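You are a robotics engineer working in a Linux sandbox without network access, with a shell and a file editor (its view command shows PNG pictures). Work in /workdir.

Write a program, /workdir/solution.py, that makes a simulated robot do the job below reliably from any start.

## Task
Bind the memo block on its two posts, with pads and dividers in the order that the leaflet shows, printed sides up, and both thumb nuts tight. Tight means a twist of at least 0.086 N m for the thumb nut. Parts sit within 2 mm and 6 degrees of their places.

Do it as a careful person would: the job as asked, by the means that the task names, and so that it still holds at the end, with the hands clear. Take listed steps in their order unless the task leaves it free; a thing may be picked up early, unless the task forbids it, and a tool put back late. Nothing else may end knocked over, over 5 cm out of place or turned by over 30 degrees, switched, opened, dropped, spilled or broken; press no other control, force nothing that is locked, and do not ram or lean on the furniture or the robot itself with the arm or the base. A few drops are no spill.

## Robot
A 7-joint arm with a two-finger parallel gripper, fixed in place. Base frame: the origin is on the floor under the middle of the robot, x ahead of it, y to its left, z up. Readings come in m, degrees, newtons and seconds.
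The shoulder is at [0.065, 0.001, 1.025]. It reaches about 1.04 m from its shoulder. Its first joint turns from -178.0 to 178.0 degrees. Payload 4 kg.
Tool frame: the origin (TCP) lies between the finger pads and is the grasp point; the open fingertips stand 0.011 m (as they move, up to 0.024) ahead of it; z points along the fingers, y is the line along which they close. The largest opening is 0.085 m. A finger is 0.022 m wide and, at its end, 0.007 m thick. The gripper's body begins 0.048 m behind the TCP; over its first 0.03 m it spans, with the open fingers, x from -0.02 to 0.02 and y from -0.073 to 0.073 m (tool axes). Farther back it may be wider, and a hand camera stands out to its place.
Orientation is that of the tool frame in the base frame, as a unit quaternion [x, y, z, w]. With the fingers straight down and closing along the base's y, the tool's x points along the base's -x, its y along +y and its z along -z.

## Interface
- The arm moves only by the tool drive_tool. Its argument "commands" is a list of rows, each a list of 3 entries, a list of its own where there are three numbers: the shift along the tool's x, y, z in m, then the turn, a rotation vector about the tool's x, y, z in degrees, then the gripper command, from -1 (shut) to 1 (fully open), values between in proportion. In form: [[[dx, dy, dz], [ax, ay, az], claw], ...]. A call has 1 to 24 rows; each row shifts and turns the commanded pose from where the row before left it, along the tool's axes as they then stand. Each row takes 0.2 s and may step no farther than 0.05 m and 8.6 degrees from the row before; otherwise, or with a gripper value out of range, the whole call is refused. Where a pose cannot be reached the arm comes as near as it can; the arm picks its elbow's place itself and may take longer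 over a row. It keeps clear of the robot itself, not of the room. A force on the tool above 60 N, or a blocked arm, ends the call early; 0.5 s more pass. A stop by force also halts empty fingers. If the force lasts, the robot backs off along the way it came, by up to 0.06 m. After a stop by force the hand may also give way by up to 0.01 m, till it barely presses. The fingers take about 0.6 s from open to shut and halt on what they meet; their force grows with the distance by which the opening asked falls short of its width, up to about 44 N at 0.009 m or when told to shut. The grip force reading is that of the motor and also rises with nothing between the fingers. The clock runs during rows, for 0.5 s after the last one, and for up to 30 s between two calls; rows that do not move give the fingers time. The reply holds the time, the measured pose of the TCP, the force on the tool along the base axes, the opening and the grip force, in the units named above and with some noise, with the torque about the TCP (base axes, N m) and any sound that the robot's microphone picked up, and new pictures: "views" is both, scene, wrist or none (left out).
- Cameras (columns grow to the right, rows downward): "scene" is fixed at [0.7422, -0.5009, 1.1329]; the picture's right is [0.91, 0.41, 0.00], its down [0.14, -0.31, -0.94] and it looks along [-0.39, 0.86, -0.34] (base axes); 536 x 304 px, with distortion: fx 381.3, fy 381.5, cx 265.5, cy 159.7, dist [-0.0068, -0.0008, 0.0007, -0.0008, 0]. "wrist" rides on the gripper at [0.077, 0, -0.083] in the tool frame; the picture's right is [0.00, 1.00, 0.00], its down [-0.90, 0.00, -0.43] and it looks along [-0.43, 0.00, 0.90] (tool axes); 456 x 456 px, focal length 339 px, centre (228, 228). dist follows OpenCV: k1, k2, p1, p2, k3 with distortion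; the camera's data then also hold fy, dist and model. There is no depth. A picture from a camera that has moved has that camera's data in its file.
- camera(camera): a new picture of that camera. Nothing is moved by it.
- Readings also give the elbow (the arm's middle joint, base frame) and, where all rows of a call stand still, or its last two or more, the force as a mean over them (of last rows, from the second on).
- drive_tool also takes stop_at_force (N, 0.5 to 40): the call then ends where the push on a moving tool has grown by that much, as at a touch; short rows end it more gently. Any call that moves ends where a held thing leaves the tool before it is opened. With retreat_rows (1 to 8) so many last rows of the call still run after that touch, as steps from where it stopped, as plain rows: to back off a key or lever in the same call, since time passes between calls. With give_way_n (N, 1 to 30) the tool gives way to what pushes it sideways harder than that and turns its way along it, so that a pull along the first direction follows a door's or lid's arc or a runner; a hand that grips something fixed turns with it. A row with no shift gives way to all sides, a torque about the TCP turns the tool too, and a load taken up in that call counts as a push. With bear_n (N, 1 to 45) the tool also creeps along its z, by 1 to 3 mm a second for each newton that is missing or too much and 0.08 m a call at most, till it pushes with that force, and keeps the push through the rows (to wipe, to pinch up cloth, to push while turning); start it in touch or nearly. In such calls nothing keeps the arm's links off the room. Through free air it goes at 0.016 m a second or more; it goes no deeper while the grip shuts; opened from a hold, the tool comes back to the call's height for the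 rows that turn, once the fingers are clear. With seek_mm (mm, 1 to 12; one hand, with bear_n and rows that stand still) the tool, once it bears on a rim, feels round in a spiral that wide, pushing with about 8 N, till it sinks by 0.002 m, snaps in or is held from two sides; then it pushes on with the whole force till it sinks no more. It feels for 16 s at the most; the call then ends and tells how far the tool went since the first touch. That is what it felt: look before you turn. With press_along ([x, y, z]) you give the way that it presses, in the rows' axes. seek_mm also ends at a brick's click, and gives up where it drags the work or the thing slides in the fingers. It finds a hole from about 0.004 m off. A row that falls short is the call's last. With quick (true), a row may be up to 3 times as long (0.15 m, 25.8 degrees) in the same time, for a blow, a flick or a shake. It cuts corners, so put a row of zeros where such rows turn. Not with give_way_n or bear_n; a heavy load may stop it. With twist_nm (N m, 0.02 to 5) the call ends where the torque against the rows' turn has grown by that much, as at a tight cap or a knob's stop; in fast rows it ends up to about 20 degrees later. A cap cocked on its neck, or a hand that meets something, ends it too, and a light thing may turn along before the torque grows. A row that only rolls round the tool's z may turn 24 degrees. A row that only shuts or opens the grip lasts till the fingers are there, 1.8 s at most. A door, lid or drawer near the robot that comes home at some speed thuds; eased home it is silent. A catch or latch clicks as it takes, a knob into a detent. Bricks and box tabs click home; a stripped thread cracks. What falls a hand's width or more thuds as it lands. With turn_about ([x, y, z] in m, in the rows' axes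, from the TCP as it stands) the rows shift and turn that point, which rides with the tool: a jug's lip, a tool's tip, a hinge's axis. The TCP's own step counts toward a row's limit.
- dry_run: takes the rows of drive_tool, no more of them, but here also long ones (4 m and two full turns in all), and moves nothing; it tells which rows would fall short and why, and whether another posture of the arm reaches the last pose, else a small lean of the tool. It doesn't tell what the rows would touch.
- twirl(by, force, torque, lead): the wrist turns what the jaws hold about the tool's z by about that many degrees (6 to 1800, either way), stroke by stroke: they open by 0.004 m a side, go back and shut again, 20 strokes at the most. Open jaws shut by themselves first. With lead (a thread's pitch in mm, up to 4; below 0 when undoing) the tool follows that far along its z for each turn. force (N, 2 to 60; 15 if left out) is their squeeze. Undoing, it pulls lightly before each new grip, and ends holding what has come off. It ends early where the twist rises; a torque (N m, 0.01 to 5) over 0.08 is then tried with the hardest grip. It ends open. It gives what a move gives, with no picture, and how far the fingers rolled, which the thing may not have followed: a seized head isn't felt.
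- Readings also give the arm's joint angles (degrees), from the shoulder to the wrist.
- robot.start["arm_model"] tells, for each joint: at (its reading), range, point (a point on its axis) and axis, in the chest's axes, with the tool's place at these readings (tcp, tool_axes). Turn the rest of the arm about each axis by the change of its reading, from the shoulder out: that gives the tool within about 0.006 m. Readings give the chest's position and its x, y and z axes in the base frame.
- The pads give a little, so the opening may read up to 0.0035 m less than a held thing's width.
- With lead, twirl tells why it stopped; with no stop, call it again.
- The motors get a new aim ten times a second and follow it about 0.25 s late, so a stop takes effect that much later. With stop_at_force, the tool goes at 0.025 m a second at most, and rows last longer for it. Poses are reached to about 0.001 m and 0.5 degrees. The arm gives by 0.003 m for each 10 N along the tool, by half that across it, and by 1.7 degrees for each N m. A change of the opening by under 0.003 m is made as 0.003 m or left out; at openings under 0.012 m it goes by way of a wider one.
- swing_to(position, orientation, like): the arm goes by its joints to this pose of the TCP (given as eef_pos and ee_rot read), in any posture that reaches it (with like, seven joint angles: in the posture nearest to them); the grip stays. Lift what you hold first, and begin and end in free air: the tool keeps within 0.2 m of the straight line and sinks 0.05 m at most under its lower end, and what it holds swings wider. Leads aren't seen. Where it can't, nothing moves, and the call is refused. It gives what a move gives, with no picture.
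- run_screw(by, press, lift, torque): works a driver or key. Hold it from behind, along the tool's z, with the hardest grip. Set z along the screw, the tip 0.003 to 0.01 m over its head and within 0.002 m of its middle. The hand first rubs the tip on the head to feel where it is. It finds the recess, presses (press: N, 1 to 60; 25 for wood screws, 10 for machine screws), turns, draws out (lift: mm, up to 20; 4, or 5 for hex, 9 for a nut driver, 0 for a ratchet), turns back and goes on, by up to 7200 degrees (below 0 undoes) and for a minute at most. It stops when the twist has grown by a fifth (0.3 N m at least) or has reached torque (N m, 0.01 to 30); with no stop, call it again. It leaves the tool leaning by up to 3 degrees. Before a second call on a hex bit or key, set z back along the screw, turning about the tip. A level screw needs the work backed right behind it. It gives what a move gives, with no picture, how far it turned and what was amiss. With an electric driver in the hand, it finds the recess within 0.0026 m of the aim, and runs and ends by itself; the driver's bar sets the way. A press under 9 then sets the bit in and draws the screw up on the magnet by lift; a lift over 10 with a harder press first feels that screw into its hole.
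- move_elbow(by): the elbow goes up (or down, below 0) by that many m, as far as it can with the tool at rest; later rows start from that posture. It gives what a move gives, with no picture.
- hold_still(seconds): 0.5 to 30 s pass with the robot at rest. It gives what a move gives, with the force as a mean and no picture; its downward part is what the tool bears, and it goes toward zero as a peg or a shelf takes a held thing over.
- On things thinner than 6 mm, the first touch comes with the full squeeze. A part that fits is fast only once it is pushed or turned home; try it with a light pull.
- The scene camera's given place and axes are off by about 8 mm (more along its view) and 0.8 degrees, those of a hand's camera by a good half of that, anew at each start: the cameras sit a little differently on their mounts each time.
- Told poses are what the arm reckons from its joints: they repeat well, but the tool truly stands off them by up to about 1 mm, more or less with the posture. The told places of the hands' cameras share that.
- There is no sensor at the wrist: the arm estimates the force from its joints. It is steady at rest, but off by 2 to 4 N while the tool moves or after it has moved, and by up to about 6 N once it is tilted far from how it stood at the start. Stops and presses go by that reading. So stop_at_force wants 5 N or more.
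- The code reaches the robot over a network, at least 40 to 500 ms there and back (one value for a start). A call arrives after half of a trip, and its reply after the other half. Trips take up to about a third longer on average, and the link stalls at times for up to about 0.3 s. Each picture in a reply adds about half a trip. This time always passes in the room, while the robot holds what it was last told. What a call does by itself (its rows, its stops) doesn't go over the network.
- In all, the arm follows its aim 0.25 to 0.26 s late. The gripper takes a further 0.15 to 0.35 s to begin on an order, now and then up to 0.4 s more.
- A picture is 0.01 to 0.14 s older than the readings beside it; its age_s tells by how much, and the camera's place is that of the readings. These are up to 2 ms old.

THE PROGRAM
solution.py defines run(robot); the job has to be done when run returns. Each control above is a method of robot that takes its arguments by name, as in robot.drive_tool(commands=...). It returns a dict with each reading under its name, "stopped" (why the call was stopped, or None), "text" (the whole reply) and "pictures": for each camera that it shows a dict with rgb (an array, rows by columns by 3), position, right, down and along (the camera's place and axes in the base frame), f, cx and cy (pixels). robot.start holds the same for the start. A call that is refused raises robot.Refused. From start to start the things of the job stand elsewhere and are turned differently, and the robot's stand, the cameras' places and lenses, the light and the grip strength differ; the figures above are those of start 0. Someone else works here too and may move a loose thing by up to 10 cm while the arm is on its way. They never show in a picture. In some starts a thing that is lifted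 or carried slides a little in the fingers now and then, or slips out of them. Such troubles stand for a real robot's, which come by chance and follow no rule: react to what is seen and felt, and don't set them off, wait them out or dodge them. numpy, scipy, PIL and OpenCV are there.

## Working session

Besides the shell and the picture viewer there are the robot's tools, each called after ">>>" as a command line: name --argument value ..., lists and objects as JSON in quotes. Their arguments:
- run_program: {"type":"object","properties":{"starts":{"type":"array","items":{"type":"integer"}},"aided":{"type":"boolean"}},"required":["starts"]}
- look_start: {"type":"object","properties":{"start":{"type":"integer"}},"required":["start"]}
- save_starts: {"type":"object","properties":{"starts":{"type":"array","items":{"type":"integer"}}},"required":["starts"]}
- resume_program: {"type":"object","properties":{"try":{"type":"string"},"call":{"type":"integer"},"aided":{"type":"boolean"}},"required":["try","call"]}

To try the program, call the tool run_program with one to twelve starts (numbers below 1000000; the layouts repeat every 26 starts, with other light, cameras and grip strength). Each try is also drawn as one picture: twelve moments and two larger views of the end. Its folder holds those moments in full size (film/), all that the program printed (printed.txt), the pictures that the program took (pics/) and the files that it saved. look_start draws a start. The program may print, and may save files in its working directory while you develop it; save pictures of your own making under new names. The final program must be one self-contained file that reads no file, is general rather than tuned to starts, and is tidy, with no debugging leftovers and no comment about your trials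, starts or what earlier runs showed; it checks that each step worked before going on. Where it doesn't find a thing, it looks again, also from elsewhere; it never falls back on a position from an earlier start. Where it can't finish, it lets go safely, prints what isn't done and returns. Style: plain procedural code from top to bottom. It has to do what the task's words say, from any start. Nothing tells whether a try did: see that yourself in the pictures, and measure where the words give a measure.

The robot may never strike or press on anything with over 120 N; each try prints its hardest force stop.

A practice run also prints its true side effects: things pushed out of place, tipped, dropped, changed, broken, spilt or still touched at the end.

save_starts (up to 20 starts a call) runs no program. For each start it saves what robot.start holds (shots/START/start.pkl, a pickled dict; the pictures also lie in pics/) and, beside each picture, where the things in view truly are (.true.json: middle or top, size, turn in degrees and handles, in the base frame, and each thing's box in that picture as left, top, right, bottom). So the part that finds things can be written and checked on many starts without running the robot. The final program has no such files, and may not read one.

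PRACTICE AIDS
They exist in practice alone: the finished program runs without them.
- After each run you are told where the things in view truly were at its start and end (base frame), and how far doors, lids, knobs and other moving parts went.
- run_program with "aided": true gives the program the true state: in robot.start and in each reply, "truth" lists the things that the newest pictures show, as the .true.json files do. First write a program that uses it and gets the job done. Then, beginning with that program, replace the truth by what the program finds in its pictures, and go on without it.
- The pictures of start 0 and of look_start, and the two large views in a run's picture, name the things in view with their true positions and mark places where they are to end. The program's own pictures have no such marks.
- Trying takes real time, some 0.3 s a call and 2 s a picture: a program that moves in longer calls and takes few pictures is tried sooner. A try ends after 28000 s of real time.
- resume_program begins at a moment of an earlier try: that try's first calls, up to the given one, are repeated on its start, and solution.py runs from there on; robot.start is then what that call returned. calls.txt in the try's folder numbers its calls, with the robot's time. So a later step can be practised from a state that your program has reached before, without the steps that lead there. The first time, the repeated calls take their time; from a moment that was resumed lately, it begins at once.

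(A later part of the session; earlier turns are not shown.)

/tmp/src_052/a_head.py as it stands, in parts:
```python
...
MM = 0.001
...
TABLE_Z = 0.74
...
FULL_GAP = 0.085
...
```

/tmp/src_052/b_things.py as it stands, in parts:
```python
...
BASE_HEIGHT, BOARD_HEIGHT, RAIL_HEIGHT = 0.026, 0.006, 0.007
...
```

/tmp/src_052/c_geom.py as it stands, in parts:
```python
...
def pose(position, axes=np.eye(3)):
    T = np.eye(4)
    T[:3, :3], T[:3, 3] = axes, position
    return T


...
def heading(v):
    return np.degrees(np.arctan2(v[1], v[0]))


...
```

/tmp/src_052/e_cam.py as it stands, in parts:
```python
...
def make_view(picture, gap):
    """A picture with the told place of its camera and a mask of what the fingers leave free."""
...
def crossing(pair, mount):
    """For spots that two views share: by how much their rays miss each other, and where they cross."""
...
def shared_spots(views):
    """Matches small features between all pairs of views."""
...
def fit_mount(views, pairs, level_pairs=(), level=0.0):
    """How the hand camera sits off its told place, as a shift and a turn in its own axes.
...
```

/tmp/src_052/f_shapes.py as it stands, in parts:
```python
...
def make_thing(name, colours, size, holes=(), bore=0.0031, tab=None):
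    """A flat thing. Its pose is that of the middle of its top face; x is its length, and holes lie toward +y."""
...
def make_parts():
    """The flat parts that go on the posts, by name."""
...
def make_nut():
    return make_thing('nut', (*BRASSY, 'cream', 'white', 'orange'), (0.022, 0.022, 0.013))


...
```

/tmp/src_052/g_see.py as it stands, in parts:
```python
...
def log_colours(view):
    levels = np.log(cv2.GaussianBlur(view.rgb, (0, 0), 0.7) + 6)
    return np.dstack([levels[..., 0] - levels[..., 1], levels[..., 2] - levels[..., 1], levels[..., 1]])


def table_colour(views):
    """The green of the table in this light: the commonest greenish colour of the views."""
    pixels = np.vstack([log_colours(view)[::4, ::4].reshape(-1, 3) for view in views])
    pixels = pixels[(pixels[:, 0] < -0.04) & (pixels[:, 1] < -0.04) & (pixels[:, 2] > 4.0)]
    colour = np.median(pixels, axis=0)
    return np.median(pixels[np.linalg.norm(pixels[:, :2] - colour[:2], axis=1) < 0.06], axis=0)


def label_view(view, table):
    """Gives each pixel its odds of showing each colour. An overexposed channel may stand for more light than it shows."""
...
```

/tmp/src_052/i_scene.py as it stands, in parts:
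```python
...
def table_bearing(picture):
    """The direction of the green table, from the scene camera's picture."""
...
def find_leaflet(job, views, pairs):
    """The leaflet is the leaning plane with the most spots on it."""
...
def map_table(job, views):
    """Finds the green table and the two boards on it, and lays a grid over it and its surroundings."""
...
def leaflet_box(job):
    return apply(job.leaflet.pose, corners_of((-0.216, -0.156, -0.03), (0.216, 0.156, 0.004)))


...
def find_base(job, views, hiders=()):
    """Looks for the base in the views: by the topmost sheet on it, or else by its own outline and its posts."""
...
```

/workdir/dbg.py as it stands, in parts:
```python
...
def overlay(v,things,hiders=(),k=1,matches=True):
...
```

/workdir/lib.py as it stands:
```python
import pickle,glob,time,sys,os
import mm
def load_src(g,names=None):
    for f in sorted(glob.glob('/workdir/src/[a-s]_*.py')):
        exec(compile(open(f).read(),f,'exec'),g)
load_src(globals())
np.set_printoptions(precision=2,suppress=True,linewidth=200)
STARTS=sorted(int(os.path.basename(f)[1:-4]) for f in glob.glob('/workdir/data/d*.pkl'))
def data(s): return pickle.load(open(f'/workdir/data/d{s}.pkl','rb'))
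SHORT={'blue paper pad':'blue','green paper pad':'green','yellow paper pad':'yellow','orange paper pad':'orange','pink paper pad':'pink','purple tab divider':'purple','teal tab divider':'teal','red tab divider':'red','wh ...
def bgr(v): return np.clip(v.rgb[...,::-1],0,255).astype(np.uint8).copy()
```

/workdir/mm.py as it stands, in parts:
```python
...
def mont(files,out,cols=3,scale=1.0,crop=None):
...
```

>>> run_program --starts '[185,186,187,188,189,190,191,192,193,194,195,196]'

```text
start 185: the program ran to its end; ended at 1208 s after 632 calls; force stops 0; side effects: none; picture: runs/052_start185/film.png
truly, at the start (base frame, m): memo block base middle [0.359, 0.461, 0.773], turned -15.0 degrees; blue paper pad middle [0.051, 0.624, 0.753], turned 57.0 degrees; purple tab divider middle [0.564, 0.312, 0.754], turned -41.0 degrees; green paper pad middle [-0.011, 0.737, 0.746], turned 55.0 degrees; teal tab divider middle [0.253, 0.653, 0.754], turned -46.0 degrees; yellow paper pad middle [0.72, 0.248, 0.753], turned 17.0 degrees; red tab divider middle [0.122, 0.524, 0.754], turned -46.0 degrees; orange paper pad middle [0.184, 0.792, 0.75], turned -87.0 degrees; white tab divider middle [0.677, 0.214, 0.754], turned -41.0 degrees; pink paper pad middle [0.105, 0.457, 0.746], turned 132.0 degrees; floral memo cover middle [0.546, 0.093, 0.756], turned 72.0 degrees; brass binding strip middle [0.559, 0.078, 0.754], turned -41.0 degrees; thumb nut middle [0.419, 0.317, 0.746], turned -107.0 degrees; thumb nut middle [0.253, 0.392, 0.746], turned 178.0 degrees; memo block leaflet middle [0.509, 0.635, 0.873], turned -45.0 degrees; pad board middle [0.138, 0.645, 0.746], turned -46.0 degrees
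truly, at the end (base frame, m): memo block base middle [0.359, 0.463, 0.773], turned -15.0 degrees; blue paper pad middle [0.36, 0.465, 0.768], turned -14.0 degrees; purple tab divider middle [0.359, 0.461, 0.771], turned -14.0 degrees; green paper pad middle [0.359, 0.465, 0.774], turned -15.0 degrees; teal tab divider middle [0.358, 0.461, 0.777], turned -15.0 degrees; yellow paper pad middle [0.359, 0.465, 0.78], turned -15.0 degrees; red tab divider middle [0.359, 0.461, 0.783], turned -15.0 degrees; orange paper pad middle [0.36, 0.465, 0.786], turned -15.0 degrees; white tab divider middle [0.358, 0.461, 0.789], turned -15.0 degrees; pink paper pad middle [0.359, 0.464, 0.792], turned -14.0 degrees; floral memo cover middle [0.359, 0.464, 0.796], turned -14.0 degrees; brass binding strip middle [0.364, 0.48, 0.798], turned -15.0 degrees; thumb nut middle [0.398, 0.472, 0.806], turned -127.0 degrees; thumb nut middle [0.329, 0.49, 0.806], turned 133.0 degrees
Lost from the fingers, to be picked up again: yellow

start 186: the program ran to its end; ended at 1233 s after 628 calls; force stops 0; side effects: none; picture: runs/052_start186/film.png
truly, at the start (base frame, m): memo block base middle [0.383, 0.407, 0.773], turned 120.0 degrees; blue paper pad middle [0.135, 0.458, 0.757], turned 71.0 degrees; purple tab divider middle [0.61, 0.267, 0.754], turned -46.0 degrees; green paper pad middle [0.26, 0.551, 0.756], turned -82.0 degrees; teal tab divider middle [0.292, 0.595, 0.754], turned -46.0 degrees; yellow paper pad middle [0.582, 0.044, 0.757], turned -168.0 degrees; red tab divider middle [0.16, 0.467, 0.754], turned -46.0 degrees; orange paper pad middle [0.238, 0.766, 0.746], turned 68.0 degrees; white tab divider middle [0.714, 0.16, 0.754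], turned -41.0 degrees; pink paper pad middle [0.048, 0.699, 0.75], turned -56.0 degrees; floral memo cover middle [0.755, 0.208, 0.75], turned 158.0 degrees; brass binding strip middle [0.583, 0.035, 0.754], turned -47.0 degrees; thumb nut middle [0.353, 0.276, 0.746], turned 153.0 degrees; thumb nut middle [0.466, 0.32, 0.746], turned 5.0 degrees; pad board middle [0.177, 0.588, 0.746], turned -46.0 degrees
truly, at the end (base frame, m): memo block base middle [0.382, 0.406, 0.773], turned 120.0 degrees; blue paper pad middle [0.381, 0.405, 0.768], turned 120.0 degrees; purple tab divider middle [0.384, 0.407, 0.771], turned 120.0 degrees; green paper pad middle [0.38, 0.406, 0.774], turned 120.0 degrees; teal tab divider middle [0.383, 0.407, 0.777], turned 120.0 degrees; yellow paper pad middle [0.38, 0.405, 0.78], turned 120.0 degrees; red tab divider middle [0.383, 0.407, 0.783], turned 121.0 degrees; orange paper pad middle [0.38, 0.405, 0.786], turned 120.0 degrees; white tab divider middle [0.383, 0.407, 0.789], turned 121.0 degrees; pink paper pad middle [0.379, 0.405, 0.792], turned 120.0 degrees; floral memo cover middle [0.381, 0.405, 0.796], turned 120.0 degrees; brass binding strip middle [0.366, 0.396, 0.798], turned 120.0 degrees; thumb nut middle [0.384, 0.365, 0.806], turned 114.0 degrees; thumb nut middle [0.347, 0.428, 0.806], turned -12.0 degrees; memo block leaflet middle [0.568, 0.569, 0.873], turned -45.0 degrees

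start 187: the program ran to its end; ended at 1400 s after 777 calls; force stops 0; side effects: none; picture: runs/052_start187/film.png
truly, at the start (base frame, m): memo block base middle [0.375, 0.285, 0.773], turned 3.0 degrees; blue paper pad middle [0.201, 0.334, 0.751], turned -129.0 degrees; purple tab divider middle [0.574, 0.237, 0.754], turned -46.0 degrees; green paper pad middle [0.025, 0.597, 0.75], turned 15.0 degrees; teal tab divider middle [0.291, 0.534, 0.754], turned -45.0 degrees; yellow paper pad middle [0.597, -0.053, 0.751], turned -160.0 degrees; red tab divider middle [0.161, 0.404, 0.754], turned -45.0 degrees; orange paper pad middle [0.329, 0.717, 0.742], turned -86.0 degrees; white tab divider middle [0.679, 0.13, 0.754], turned -46.0 degrees; pink paper pad middle [0.287, 0.523, 0.757], turned 168.0 degrees; floral memo cover middle [0.538, 0.012, 0.756], turned -151.0 degrees; brass binding strip middle [0.549, 0.004, 0.754], turned -46.0 degrees; thumb nut middle [0.498, 0.334, 0.746], turned -64.0 degrees; thumb nut middle [0.495, 0.171, 0.752], turned -129.0 degrees; pad board middle [0.175, 0.525, 0.746], turned -45.0 degrees; memo block leaflet middle [0.576, 0.48, 0.873], turned -45.0 degrees
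truly, at the end (base frame, m): memo block base middle [0.375, 0.287, 0.773], turned 4.0 degrees; blue paper pad middle [0.375, 0.289, 0.768], turned 5.0 degrees; purple tab divider middle [0.375, 0.284, 0.771], turned 4.0 degrees; green paper pad middle [0.375, 0.289, 0.774], turned 5.0 degrees; teal tab divider middle [0.376, 0.285, 0.777], turned 4.0 degrees; yellow paper pad middle [0.374, 0.288, 0.78], turned 4.0 degrees; red tab divider middle [0.375, 0.285, 0.783], turned 4.0 degrees; orange paper pad middle [0.375, 0.289, 0.786], turned 5.0 degrees; white tab divider middle [0.375, 0.285, 0.789], turned 4.0 degrees; pink paper pad middle [0.376, 0.289, 0.792], turned 5.0 degrees; floral memo cover middle [0.376, 0.289, 0.796], turned 5.0 degrees; brass binding strip middle [0.374, 0.305, 0.798], turned 5.0 degrees; thumb nut middle [0.338, 0.303, 0.806], turned -78.0 degrees; thumb nut middle [0.409, 0.308, 0.806], turned -140.0 degrees; memo block leaflet middle [0.576, 0.48, 0.873], turned -45.0 degrees
Lost from the fingers, to be picked up again: blue
Lost from the fingers, to be picked up again: orange
Lost from the fingers, to be picked up again: strip
Lost from the fingers, to be picked up again: nut

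start 188: the program ran to its end; ended at 1215 s after 633 calls; force stops 0; side effects: none; picture: runs/052_start188/film.png
truly, at the start (base frame, m): memo block base middle [0.466, 0.306, 0.773], turned 178.0 degrees; blue paper pad middle [0.075, 0.486, 0.746], turned 130.0 degrees; purple tab divider middle [0.715, 0.181, 0.754], turned -47.0 degrees; green paper pad middle [0.2, 0.546, 0.753], turned 69.0 degrees; teal tab divider middle [0.397, 0.499, 0.754], turned -45.0 degrees; yellow paper pad middle [0.646, 0.207, 0.755], turned 30.0 degrees; red tab divider middle [0.267, 0.368, 0.754], turned -45.0 degrees; orange paper pad middle [0.293, 0.607, 0.755], turned -45.0 degrees; white tab divider middle [0.817, 0.071, 0.754], turned -47.0 degrees; pink paper pad middle [0.385, 0.661, 0.742], turned 132.0 degrees; floral memo cover middle [0.851, 0.002, 0.752], turned -162.0 degrees; brass binding strip middle [0.685, -0.052, 0.754], turned -47.0 degrees; thumb nut middle [0.477, 0.153, 0.746], turned -173.0 degrees; thumb nut middle [0.734, -0.048, 0.752], turned -56.0 degrees; cover board middle [0.702, 0.066, 0.746], turned -47.0 degrees
truly, at the end (base frame, m): memo block base middle [0.466, 0.304, 0.773], turned 178.0 degrees; blue paper pad middle [0.466, 0.302, 0.768], turned 179.0 degrees; purple tab divider middle [0.466, 0.305, 0.771], turned 178.0 degrees; green paper pad middle [0.466, 0.302, 0.774], turned 179.0 degrees; teal tab divider middle [0.466, 0.305, 0.777], turned 178.0 degrees; yellow paper pad middle [0.466, 0.302, 0.78], turned 178.0 degrees; red tab divider middle [0.466, 0.306, 0.783], turned 178.0 degrees; orange paper pad middle [0.466, 0.301, 0.786], turned 178.0 degrees; white tab divider middle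 [0.466, 0.306, 0.789], turned 178.0 degrees; pink paper pad middle [0.465, 0.301, 0.792], turned 178.0 degrees; floral memo cover middle [0.466, 0.302, 0.796], turned 178.0 degrees; brass binding strip middle [0.466, 0.285, 0.798], turned -2.0 degrees; thumb nut middle [0.501, 0.284, 0.806], turned 166.0 degrees; thumb nut middle [0.429, 0.286, 0.806], turned -96.0 degrees; pad board middle [0.281, 0.489, 0.746], turned -45.0 degrees

start 189: the program ran to its end; ended at 1339 s after 707 calls; force stops 0; side effects: none; picture: runs/052_start189/film.png
truly, at the start (base frame, m): memo block base middle [0.494, 0.457, 0.773], turned 116.0 degrees; blue paper pad middle [0.199, 0.46, 0.757], turned -175.0 degrees; purple tab divider middle [0.67, 0.308, 0.754], turned -44.0 degrees; green paper pad middle [0.093, 0.547, 0.748], turned -129.0 degrees; teal tab divider middle [0.345, 0.575, 0.754], turned -49.0 degrees; yellow paper pad middle [0.874, 0.207, 0.751], turned -145.0 degrees; red tab divider middle [0.206, 0.455, 0.754], turned -49.0 degrees; orange paper pad middle [0.376, 0.743, 0.742], turned 93.0 degrees; white tab divider middle [0.777, 0.203, 0.754], turned -44.0 degrees; pink paper pad middle [0.34, 0.52, 0.756], turned -144.0 degrees; floral memo cover middle [0.459, 0.184, 0.745], turned 137.0 degrees; brass binding strip middle [0.651, 0.075, 0.754], turned -44.0 degrees; thumb nut middle [0.378, 0.359, 0.746], turned 70.0 degrees; thumb nut middle [0.541, 0.209, 0.752], turned 22.0 degrees; pad board middle [0.23, 0.575, 0.746], turned -49.0 degrees
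truly, at the end (base frame, m): memo block base middle [0.491, 0.456, 0.773], turned 115.0 degrees; blue paper pad middle [0.489, 0.456, 0.768], turned 116.0 degrees; purple tab divider middle [0.492, 0.457, 0.771], turned 115.0 degrees; green paper pad middle [0.49, 0.456, 0.774], turned 116.0 degrees; teal tab divider middle [0.493, 0.457, 0.777], turned 116.0 degrees; yellow paper pad middle [0.49, 0.455, 0.78], turned 115.0 degrees; red tab divider middle [0.493, 0.457, 0.783], turned 116.0 degrees; orange paper pad middle [0.489, 0.455, 0.786], turned 116.0 degrees; white tab divider middle [0.493, 0.457, 0.789], turned 115.0 degrees; pink paper pad middle [0.489, 0.456, 0.792], turned 116.0 degrees; floral memo cover middle [0.489, 0.456, 0.796], turned 116.0 degrees; brass binding strip middle [0.474, 0.448, 0.798], turned 116.0 degrees; thumb nut middle [0.489, 0.416, 0.806], turned 22.0 degrees; thumb nut middle [0.458, 0.481, 0.806], turned -4.0 degrees
Lost from the fingers, to be picked up again: white
Lost from the fingers, to be picked up again: white
Lost from the fingers, to be picked up again: strip

start 190: the program ran to its end; ended at 292 s after 105 calls; force stops 0; side effects: none; picture: runs/052_start190/film.png
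truly, at the start (base frame, m): memo block base middle [0.477, 0.356, 0.773], turned -143.0 degrees; blue paper pad middle [0.207, 0.692, 0.754], turned -125.0 degrees; purple tab divider middle [0.672, 0.253, 0.754], turned -44.0 degrees; green paper pad middle [0.161, 0.531, 0.754], turned 132.0 degrees; teal tab divider middle [0.366, 0.586, 0.754], turned -39.0 degrees; yellow paper pad middle [0.621, 0.231, 0.756], turned -6.0 degrees; red tab divider middle [0.25, 0.444, 0.754], turned -40.0 degrees; orange paper pad middle [0.324, 0.653, 0.756], turned 22.0 degrees; white tab divider middle [0.779, 0.148, 0.754], turned -44.0 degrees; pink paper pad middle [0.297, 0.376, 0.75], turned -140.0 degrees; floral memo cover middle [0.733, -0.011, 0.749], turned 97.0 degrees; brass binding strip middle [0.653, 0.019, 0.754], turned -44.0 degrees; thumb nut middle [0.578, 0.428, 0.746], turned -7.0 degrees; thumb nut middle [0.929, 0.237, 0.746], turned 95.0 degrees; pad board middle [0.253, 0.566, 0.746], turned -39.0 degrees
truly, at the end (base frame, m): memo block base middle [0.477, 0.356, 0.773], turned -143.0 degrees; blue paper pad middle [0.479, 0.357, 0.79], turned -154.0 degrees; purple tab divider middle [0.672, 0.253, 0.754], turned -44.0 degrees; green paper pad middle [0.161, 0.531, 0.754], turned 132.0 degrees; teal tab divider middle [0.366, 0.586, 0.754], turned -39.0 degrees; yellow paper pad middle [0.621, 0.231, 0.756], turned -6.0 degrees; red tab divider middle [0.25, 0.444, 0.754], turned -40.0 degrees; orange paper pad middle [0.324, 0.653, 0.756], turned 23.0 degrees; white tab divider middle [0.779, 0.148, 0.754], turned -44.0 degrees; pink paper pad middle [0.297, 0.376, 0.75], turned -140.0 degrees; floral memo cover middle [0.733, -0.011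, 0.749], turned 97.0 degrees; brass binding strip middle [0.653, 0.019, 0.754], turned -44.0 degrees; thumb nut middle [0.578, 0.428, 0.746], turned -7.0 degrees; thumb nut middle [0.929, 0.237, 0.746], turned 95.0 degrees
Lost from the fingers, to be picked up again: blue
Lost from the fingers, to be picked up again: blue
Not done: blue, purple, green, teal, yellow, red, orange, white, pink, cover, strip, nut, nut

start 191: the program ran to its end; ended at 1350 s after 665 calls; force stops 0; side effects: none; picture: runs/052_start191/film.png
truly, at the start (base frame, m): memo block base middle [0.458, 0.417, 0.773], turned 8.0 degrees; blue paper pad middle [0.276, 0.738, 0.747], turned -161.0 degrees; purple tab divider middle [0.64, 0.326, 0.754], turned -45.0 degrees; green paper pad middle [0.027, 0.62, 0.752], turned 150.0 degrees; teal tab divider middle [0.33, 0.593, 0.754], turned -49.0 degrees; yellow paper pad middle [0.781, 0.36, 0.742], turned 95.0 degrees; red tab divider middle [0.192, 0.472, 0.754], turned -49.0 degrees; orange paper pad middle [0.21, 0.467, 0.757], turned 135.0 degrees; white tab divider middle [0.746, 0.22, 0.754], turned -45.0 degrees; pink paper pad middle [0.141, 0.662, 0.754], turned -36.0 degrees; floral memo cover middle [0.567, 0.312, 0.753], turned 143.0 degrees; brass binding strip middle [0.619, 0.093, 0.754], turned -45.0 degrees; thumb nut middle [0.571, 0.046, 0.746], turned -124.0 degrees; thumb nut middle [0.396, 0.301, 0.746], turned -5.0 degrees; pad board middle [0.214, 0.592, 0.746], turned -49.0 degrees
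truly, at the end (base frame, m): memo block base middle [0.459, 0.418, 0.773], turned 8.0 degrees; blue paper pad middle [0.458, 0.42, 0.768], turned 8.0 degrees; purple tab divider middle [0.459, 0.416, 0.771], turned 8.0 degrees; green paper pad middle [0.459, 0.42, 0.774], turned 8.0 degrees; teal tab divider middle [0.459, 0.416, 0.777], turned 8.0 degrees; yellow paper pad middle [0.459, 0.42, 0.78], turned 8.0 degrees; red tab divider middle [0.46, 0.417, 0.783], turned 8.0 degrees; orange paper pad middle [0.459, 0.421, 0.786], turned 8.0 degrees; white tab divider middle [0.459, 0.417, 0.789], turned 8.0 degrees; pink paper pad middle [0.459, 0.421, 0.792], turned 8.0 degrees; floral memo cover middle [0.459, 0.421, 0.796], turned 8.0 degrees; brass binding strip middle [0.456, 0.438, 0.798], turned 8.0 degrees; thumb nut middle [0.492, 0.442, 0.806], turned -119.0 degrees; thumb nut middle [0.421, 0.432, 0.806], turned -19.0 degrees

start 192: the program ran to its end; ended at 1283 s after 607 calls; force stops 0; side effects: none; picture: runs/052_start192/film.png
truly, at the start (base frame, m): memo block base middle [0.442, 0.414, 0.773], turned -34.0 degrees; blue paper pad middle [0.3, 0.54, 0.757], turned 73.0 degrees; purple tab divider middle [0.603, 0.285, 0.754], turned -42.0 degrees; green paper pad middle [0.22, 0.37, 0.75], turned 167.0 degrees; teal tab divider middle [0.309, 0.588, 0.754], turned -42.0 degrees; yellow paper pad middle [0.717, 0.125, 0.756], turned 27.0 degrees; red tab divider middle [0.187, 0.45, 0.754], turned -42.0 degrees; orange paper pad middle [0.283, 0.677, 0.753], turned 39.0 degrees; white tab divider middle [0.714, 0.185, 0.754], turned -42.0 degrees; pink paper pad middle [0.029, 0.601, 0.752], turned 2.0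 degrees; floral memo cover middle [0.636, -0.007, 0.753], turned -102.0 degrees; brass binding strip middle [0.594, 0.051, 0.754], turned -42.0 degrees; thumb nut middle [0.374, 0.308, 0.746], turned -112.0 degrees; thumb nut middle [0.308, 0.307, 0.746], turned -20.0 degrees; pad board middle [0.194, 0.572, 0.746], turned -42.0 degrees
truly, at the end (base frame, m): memo block base middle [0.444, 0.415, 0.773], turned -35.0 degrees; blue paper pad middle [0.446, 0.417, 0.768], turned -34.0 degrees; purple tab divider middle [0.442, 0.414, 0.771], turned -35.0 degrees; green paper pad middle [0.445, 0.417, 0.774], turned -35.0 degrees; teal tab divider middle [0.443, 0.414, 0.777], turned -35.0 degrees; yellow paper pad middle [0.445, 0.416, 0.78], turned -34.0 degrees; red tab divider middle [0.444, 0.413, 0.783], turned -35.0 degrees; orange paper pad middle [0.446, 0.417, 0.786], turned -35.0 degrees; white tab divider middle [0.443, 0.414, 0.789], turned -34.0 degrees; pink paper pad middle [0.446, 0.417, 0.792], turned -35.0 degrees; floral memo cover middle [0.445, 0.417, 0.796], turned -35.0 degrees; brass binding strip middle [0.455, 0.43, 0.798], turned -34.0 degrees; thumb nut middle [0.425, 0.451, 0.806], turned -130.0 degrees; thumb nut middle [0.485, 0.41, 0.806], turned -47.0 degrees; memo block leaflet middle [0.573, 0.562, 0.873], turned -45.0 degrees

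start 193: the program ran to its end; ended at 83 s after 45 calls; force stops 0; side effects: none; picture: runs/052_start193/film.png
truly, at the start (base frame, m): memo block base middle [0.586, 0.048, 0.773], turned -146.0 degrees; blue paper pad middle [0.398, 0.246, 0.757], turned 27.0 degrees; purple tab divider middle [0.622, -0.155, 0.754], turned -91.0 degrees; green paper pad middle [0.419, 0.479, 0.751], turned 94.0 degrees; teal tab divider middle [0.603, 0.236, 0.754], turned -100.0 degrees; yellow paper pad middle [0.433, 0.001, 0.742], turned 60.0 degrees; red tab divider middle [0.421, 0.267, 0.754], turned -100.0 degrees; orange paper pad middle [0.592, 0.217, 0.757], turned 52.0 degrees; white tab divider middle [0.619, -0.305, 0.754], turned -91.0 degrees; pink paper pad middle [0.559, 0.455, 0.754], turned 74.0 degrees; floral memo cover middle [0.574, -0.131, 0.753], turned 29.0 degrees; brass binding strip middle [0.439, -0.301, 0.754], turned -91.0 degrees; thumb nut middle [0.473, -0.408, 0.746], turned 40.0 degrees; thumb nut middle [0.445, -0.102, 0.752], turned -135.0 degrees; memo block leaflet middle [0.809, 0.008, 0.873], turned -89.0 degrees; cover board middle [0.533, -0.228, 0.746], turned -91.0 degrees
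truly, at the end (base frame, m): memo block base middle [0.586, 0.048, 0.773], turned -146.0 degrees; blue paper pad middle [0.398, 0.246, 0.757], turned 27.0 degrees; purple tab divider middle [0.622, -0.155, 0.754], turned -91.0 degrees; green paper pad middle [0.419, 0.479, 0.751], turned 94.0 degrees; teal tab divider middle [0.603, 0.236, 0.754], turned -100.0 degrees; yellow paper pad middle [0.433, 0.001, 0.742], turned 60.0 degrees; red tab divider middle [0.421, 0.267, 0.754], turned -100.0 degrees; orange paper pad middle [0.592, 0.217, 0.757], turned 52.0 degrees; white tab divider middle [0.619, -0.305, 0.754], turned -91.0 degrees; pink paper pad middle [0.559, 0.455, 0.754], turned 74.0 degrees; floral memo cover middle [0.574, -0.131, 0.753], turned 29.0 degrees; brass binding strip middle [0.439, -0.301, 0.754], turned -91.0 degrees; thumb nut middle [0.473, -0.408, 0.746], turned 40.0 degrees; thumb nut middle [0.445, -0.102, 0.752], turned -135.0 degrees; memo block leaflet middle [0.809, 0.008, 0.873], turned -89.0 degrees
Not done: the leaflet or the base was not found.

start 194: the program ran to its end; ended at 1620 s after 780 calls; force stops 0; side effects: none; picture: runs/052_start194/film.png
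truly, at the start (base frame, m): memo block base middle [0.555, 0.416, 0.773], turned -24.0 degrees; blue paper pad middle [0.345, 0.845, 0.742], turned 110.0 degrees; purple tab divider middle [0.711, 0.326, 0.754], turned -45.0 degrees; green paper pad middle [0.089, 0.676, 0.752], turned 160.0 degrees; teal tab divider middle [0.376, 0.636, 0.754], turned -49.0 degrees; yellow paper pad middle [0.793, 0.296, 0.754], turned 123.0 degrees; red tab divider middle [0.238, 0.515, 0.754], turned -49.0 degrees; orange paper pad middle [0.459, 0.537, 0.742], turned -168.0 degrees; white tab divider middle [0.816, 0.22, 0.754], turned -46.0 degrees; pink paper pad middle [0.328, 0.459, 0.751], turned 145.0 degrees; floral memo cover middle [0.778, 0.028, 0.745], turned -160.0 degrees; brass binding strip middle [0.689, 0.092, 0.754], turned -45.0 degrees; thumb nut middle [0.515, 0.202, 0.75], turned 30.0 degrees; thumb nut middle [0.492, 0.267, 0.746], turned 98.0 degrees; cover board middle [0.701, 0.21, 0.746], turned -45.0 degrees; memo block leaflet middle [0.677, 0.608, 0.873], turned -45.0 degrees
truly, at the end (base frame, m): memo block base middle [0.555, 0.418, 0.773], turned -24.0 degrees; blue paper pad middle [0.555, 0.42, 0.768], turned -24.0 degrees; purple tab divider middle [0.554, 0.416, 0.771], turned -24.0 degrees; green paper pad middle [0.556, 0.42, 0.774], turned -24.0 degrees; teal tab divider middle [0.554, 0.416, 0.777], turned -24.0 degrees; yellow paper pad middle [0.556, 0.42, 0.78], turned -24.0 degrees; red tab divider middle [0.554, 0.417, 0.783], turned -24.0 degrees; orange paper pad middle [0.556, 0.419, 0.786], turned -24.0 degrees; white tab divider middle [0.554, 0.416, 0.789], turned -24.0 degrees; pink paper pad middle [0.556, 0.42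, 0.792], turned -24.0 degrees; floral memo cover middle [0.556, 0.42, 0.796], turned -24.0 degrees; brass binding strip middle [0.563, 0.435, 0.798], turned -24.0 degrees; thumb nut middle [0.596, 0.421, 0.806], turned 2.0 degrees; thumb nut middle [0.53, 0.45, 0.806], turned 87.0 degrees

start 195: the program ran to its end; ended at 1213 s after 641 calls; force stops 0; side effects: none; picture: runs/052_start195/film.png
truly, at the start (base frame, m): memo block base middle [0.375, 0.452, 0.773], turned 115.0 degrees; blue paper pad middle [0.209, 0.722, 0.752], turned -108.0 degrees; purple tab divider middle [0.569, 0.326, 0.754], turned -45.0 degrees; green paper pad middle [-0.005, 0.572, 0.753], turned 39.0 degrees; teal tab divider middle [0.229, 0.626, 0.754], turned -48.0 degrees; yellow paper pad middle [0.553, 0.109, 0.756], turned -74.0 degrees; red tab divider middle [0.093, 0.502, 0.754], turned -48.0 degrees; orange paper pad middle [0.124, 0.815, 0.75], turned 29.0 degrees; white tab divider middle [0.675, 0.22, 0.754], turned -45.0 degrees; pink paper pad middle [0.063, 0.677, 0.755], turned -48.0 degrees; floral memo cover middle [0.524, 0.278, 0.752], turned 46.0 degrees; thumb nut middle [0.448, 0.091, 0.746], turned 103.0 degrees; thumb nut middle [0.279, 0.408, 0.746], turned 98.0 degrees; pad board middle [0.113, 0.622, 0.746], turned -48.0 degrees
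truly, at the end (base frame, m): memo block base middle [0.373, 0.451, 0.773], turned 115.0 degrees; blue paper pad middle [0.372, 0.45, 0.768], turned 115.0 degrees; purple tab divider middle [0.375, 0.452, 0.771], turned 115.0 degrees; green paper pad middle [0.372, 0.45, 0.774], turned 115.0 degrees; teal tab divider middle [0.375, 0.451, 0.777], turned 115.0 degrees; yellow paper pad middle [0.371, 0.45, 0.78], turned 115.0 degrees; red tab divider middle [0.375, 0.452, 0.783], turned 116.0 degrees; orange paper pad middle [0.372, 0.45, 0.786], turned 115.0 degrees; white tab divider middle [0.375, 0.452, 0.789], turned 115.0 degrees; pink paper pad middle [0.372, 0.45, 0.792], turned 115.0 degrees; floral memo cover middle [0.371, 0.449, 0.796], turned 115.0 degrees; brass binding strip middle [0.356, 0.443, 0.798], turned 116.0 degrees; thumb nut middle [0.371, 0.41, 0.806], turned 121.0 degrees; thumb nut middle [0.341, 0.475, 0.806], turned 55.0 degrees

start 196: the program ran to its end; ended at 1720 s after 741 calls; force stops 0; side effects: none; picture: runs/052_start196/film.png
truly, at the start (base frame, m): memo block base middle [0.593, 0.428, 0.773], turned -46.0 degrees; blue paper pad middle [0.467, 0.487, 0.742], turned 50.0 degrees; purple tab divider middle [0.764, 0.283, 0.754], turned -46.0 degrees; green paper pad middle [0.151, 0.643, 0.753], turned -126.0 degrees; teal tab divider middle [0.407, 0.575, 0.754], turned -52.0 degrees; yellow paper pad middle [0.523, 0.305, 0.742], turned 38.0 degrees; red tab divider middle [0.261, 0.461, 0.759], turned -52.0 degrees; orange paper pad middle [0.309, 0.773, 0.749], turned 166.0 degrees; white tab divider middle [0.869, 0.175, 0.754], turned -46.0 degrees; pink paper pad middle [0.22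, 0.469, 0.754], turned -141.0 degrees; floral memo cover middle [0.749, 0.03, 0.756], turned -145.0 degrees; brass binding strip middle [0.74, 0.05, 0.754], turned -46.0 degrees; thumb nut middle [0.376, 0.389, 0.746], turned -116.0 degrees; thumb nut middle [0.617, 0.07, 0.746], turned 85.0 degrees; pad board middle [0.291, 0.58, 0.746], turned -52.0 degrees
truly, at the end (base frame, m): memo block base middle [0.594, 0.428, 0.773], turned -47.0 degrees; blue paper pad middle [0.595, 0.43, 0.768], turned -48.0 degrees; purple tab divider middle [0.592, 0.427, 0.771], turned -48.0 degrees; green paper pad middle [0.595, 0.429, 0.774], turned -47.0 degrees; teal tab divider middle [0.593, 0.426, 0.777], turned -47.0 degrees; yellow paper pad middle [0.595, 0.43, 0.78], turned -48.0 degrees; red tab divider middle [0.592, 0.427, 0.783], turned -47.0 degrees; orange paper pad middle [0.595, 0.43, 0.786], turned -47.0 degrees; white tab divider middle [0.593, 0.427, 0.789], turned -47.0 degrees; pink paper pad middle [0.596, 0.429, 0.792], turned -47.0 degrees; floral memo cover middle [0.595, 0.43, 0.796], turned -47.0 degrees; brass binding strip middle [0.609, 0.441, 0.798], turned -47.0 degrees; thumb nut middle [0.583, 0.467, 0.806], turned -147.0 degrees; thumb nut middle [0.632, 0.414, 0.806], turned 68.0 degrees
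Lost from the fingers, to be picked up again: yellow
Lost from the fingers, to be picked up again: orange
```

View /workdir/runs/052_start193/film.png

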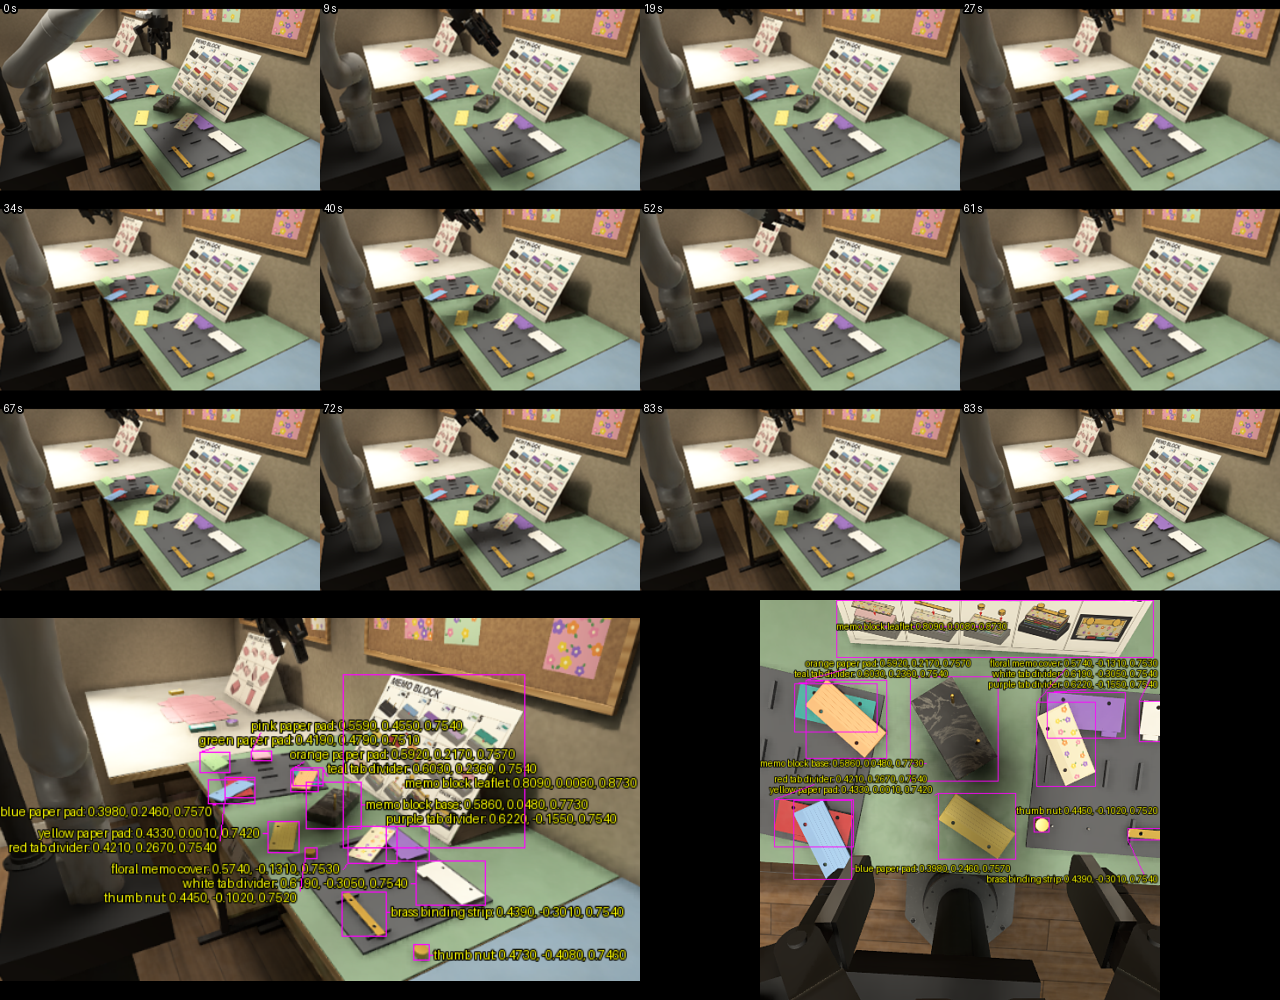

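```bash
cd /workdir; python3 - <<'P'
import glob,cv2,mm,os
for s,o in ((193,'tmp/m.png'),(190,'tmp/m2.png')):
    fs=sorted(glob.glob(f'runs/052_start{s}/pics/*.png'),key=lambda f:int(os.path.basename(f).split('_')[0]))
    print(len(fs))
    fs=[f for f in fs if 'wrist' in f][1:]
    if s==193: mm.mont([cv2.imread(f) for f in fs[:18]],o,6,0.55)
    else: mm.mont([cv2.imread(f) for f in fs[9:33]],o,6,0.55)
P
grep -c . runs/052_start193/calls.txt
```

```text
20
38
45
```

View /workdir/tmp/m.png

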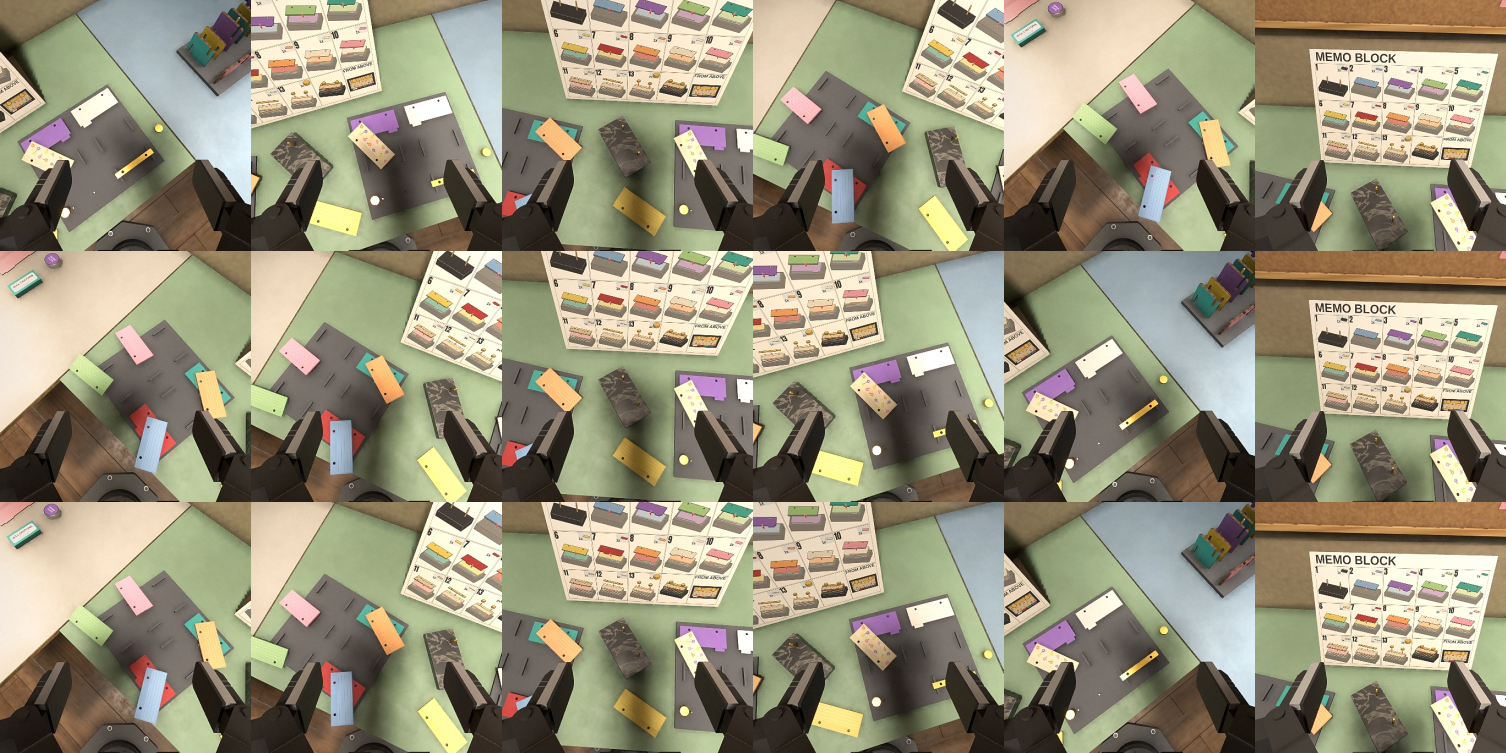

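```bash
cd /workdir; cat > tmp/stock.py <<'P'
import sys; sys.path.insert(0,'/workdir')
from dbg import *
def pic(f):
    p=json.load(open(f[:-4]+'.json')); p['rgb']=cv2.imread(f)[...,::-1]; return p
def stock(d,first=0):
    fs=sorted(glob.glob(d+'/pics/*_wrist.png'),key=lambda f:int(os.path.basename(f).split('_')[0]))[1:]
    parts, nuts = make_parts(), [make_nut(), make_nut()]
    job = Record(gap=FULL_GAP, bias=np.zeros(3), mount=np.zeros(6), green=None, table_z=TABLE_Z, bearing=table_bearing(pic(d+'/pics/000_scene.png')),
                 loose=[*parts.values(), *nuts], held=None, stack=[], nuts_on=[], base_lost=False,
                 leaflet=make_thing('leaflet', ['white', 'grey'], (0.42, 0.3, 0.001)),
                 base=make_thing('base', ['grey', 'white', 'cream'], (0.1391, 0.0734, BASE_HEIGHT)))
    views=[make_view(pic(f),0.0853) for f in fs[first:first+6]]
    return job,views
P
python3 - <<'P'
from tmp.stock import *
job,views=stock('runs/052_start193')
job.green, pairs = table_colour(views[:5]), shared_spots(views)
print(job.bearing,job.green)
job.mount = fit_mount(views, pairs)
for v in views: label_view(v,job.green)
print(find_leaflet(job,views,pairs), job.leaflet.pose)
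ims=[]
for v in views:
    lab=np.argmax(v.odds[:-1],0); pal=np.array([(0,90,0),(90,90,90),(255,255,255),(20,60,110),(255,150,80),(100,255,100),(0,255,255),(0,140,255),(200,160,255),(200,0,140),(160,160,0),(0,0,255),(170,220,240),(0,160,200)],np.uint8)
    ims.append((pal[lab]*(v.odds[:-1].max(0)[...,None]/255)).astype(np.uint8))
mm.mont(ims,'tmp/m.png',3,0.8)
for k,(y,x) in ((2,(130,230)),(2,(300,330)),(4,(60,330)),(1,(400,150))):
    print(log_colours(views[k])[y-3:y+3,x-3:x+3].mean((0,1))-job.green)
P
```

```text
3.844448368817872 [-0.08 -0.26  5.2 ]
True [[-0.01  0.7  -0.71  0.74]
 [-1.    0.05  0.07 -0.01]
 [ 0.08  0.71  0.7   0.89]
 [ 0.    0.    0.    1.  ]]
[ 0.17  0.12 -0.15]
[ 0.16  0.2  -0.63]
[-0.01 -0.01  0.07]
[ 0.08 -0.15  0.36]
```

View /workdir/tmp/m.png

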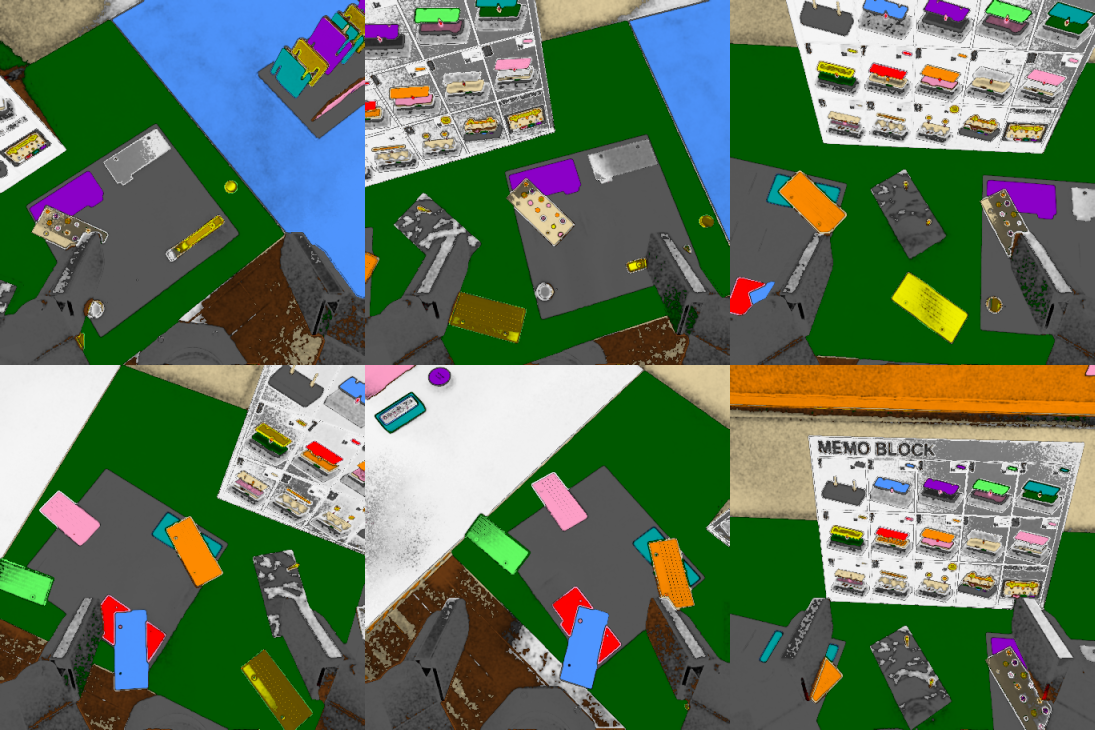

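```bash
cd /workdir; python3 - <<'P'
from tmp.stock import *
for first in (0,6,12):
    job,views=stock('runs/052_start193',first)
    job.green, pairs = table_colour(views[:5]), shared_spots(views)
    job.mount = fit_mount(views, pairs)
    print('mount',job.mount[:3]*1000,np.degrees(job.mount[3:]),[len(p.at_a) for p in pairs])
    for v in views: label_view(v,job.green)
    ok=find_leaflet(job,views,pairs); print(ok, job.leaflet.pose[:3,3],job.leaflet.pose[:3,2])
    spots = np.vstack([places[abs(miss) < 1.5 * MM] for miss, places in (crossing(pair, job.mount) for pair in pairs)])
    print(len(spots),(spots[:,2]>0.78).sum(), np.percentile(spots[:,2],[5,25,50,75,95]))
    map_table(job,views[:5]); print([ (b.pose[:3,3],heading(b.pose[:3,0])) for b in job.boards]); print(find_base(job,views[:5]),job.base.pose)
    if first==0: mm.mont([overlay(v,[(job.leaflet,job.leaflet.pose)]+[(b,b.pose) for b in job.boards],[leaflet_box(job)],matches=False) for v in views],'tmp/m.png',3,0.8)
P
```

```text
mount [  1.7  -10.27   9.63] [-8.99 -0.37  0.26] [17, 17, 78, 14, 55, 5, 16, 74, 141, 51]
True [ 0.74 -0.01  0.89] [-0.71  0.07  0.7 ]
334 322 [0.78 0.79 0.8  0.85 0.89]
[(array([ 0.45, -0.2 ,  0.75]), np.float64(178.186099860688))]
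False None
mount [  2.32 -10.53   9.71] [-9.12 -0.7   0.18] [16, 53, 14, 48, 10, 17, 42, 131, 67]
True [ 0.73 -0.01  0.86] [-0.79 -0.01  0.61]
282 273 [0.78 0.79 0.8  0.85 0.89]
[(array([ 0.45, -0.2 ,  0.75]), np.float64(178.30649661151722))]
False None
mount [  1.63 -10.74   9.98] [-9.25 -0.33  0.32] [20, 61, 14, 50, 8, 16, 64, 136, 76]
True [ 0.73 -0.01  0.89] [-0.72  0.06  0.69]
303 288 [0.78 0.8  0.8  0.85 0.89]
[(array([ 0.45, -0.2 ,  0.75]), np.float64(178.0648949795454))]
False None
```

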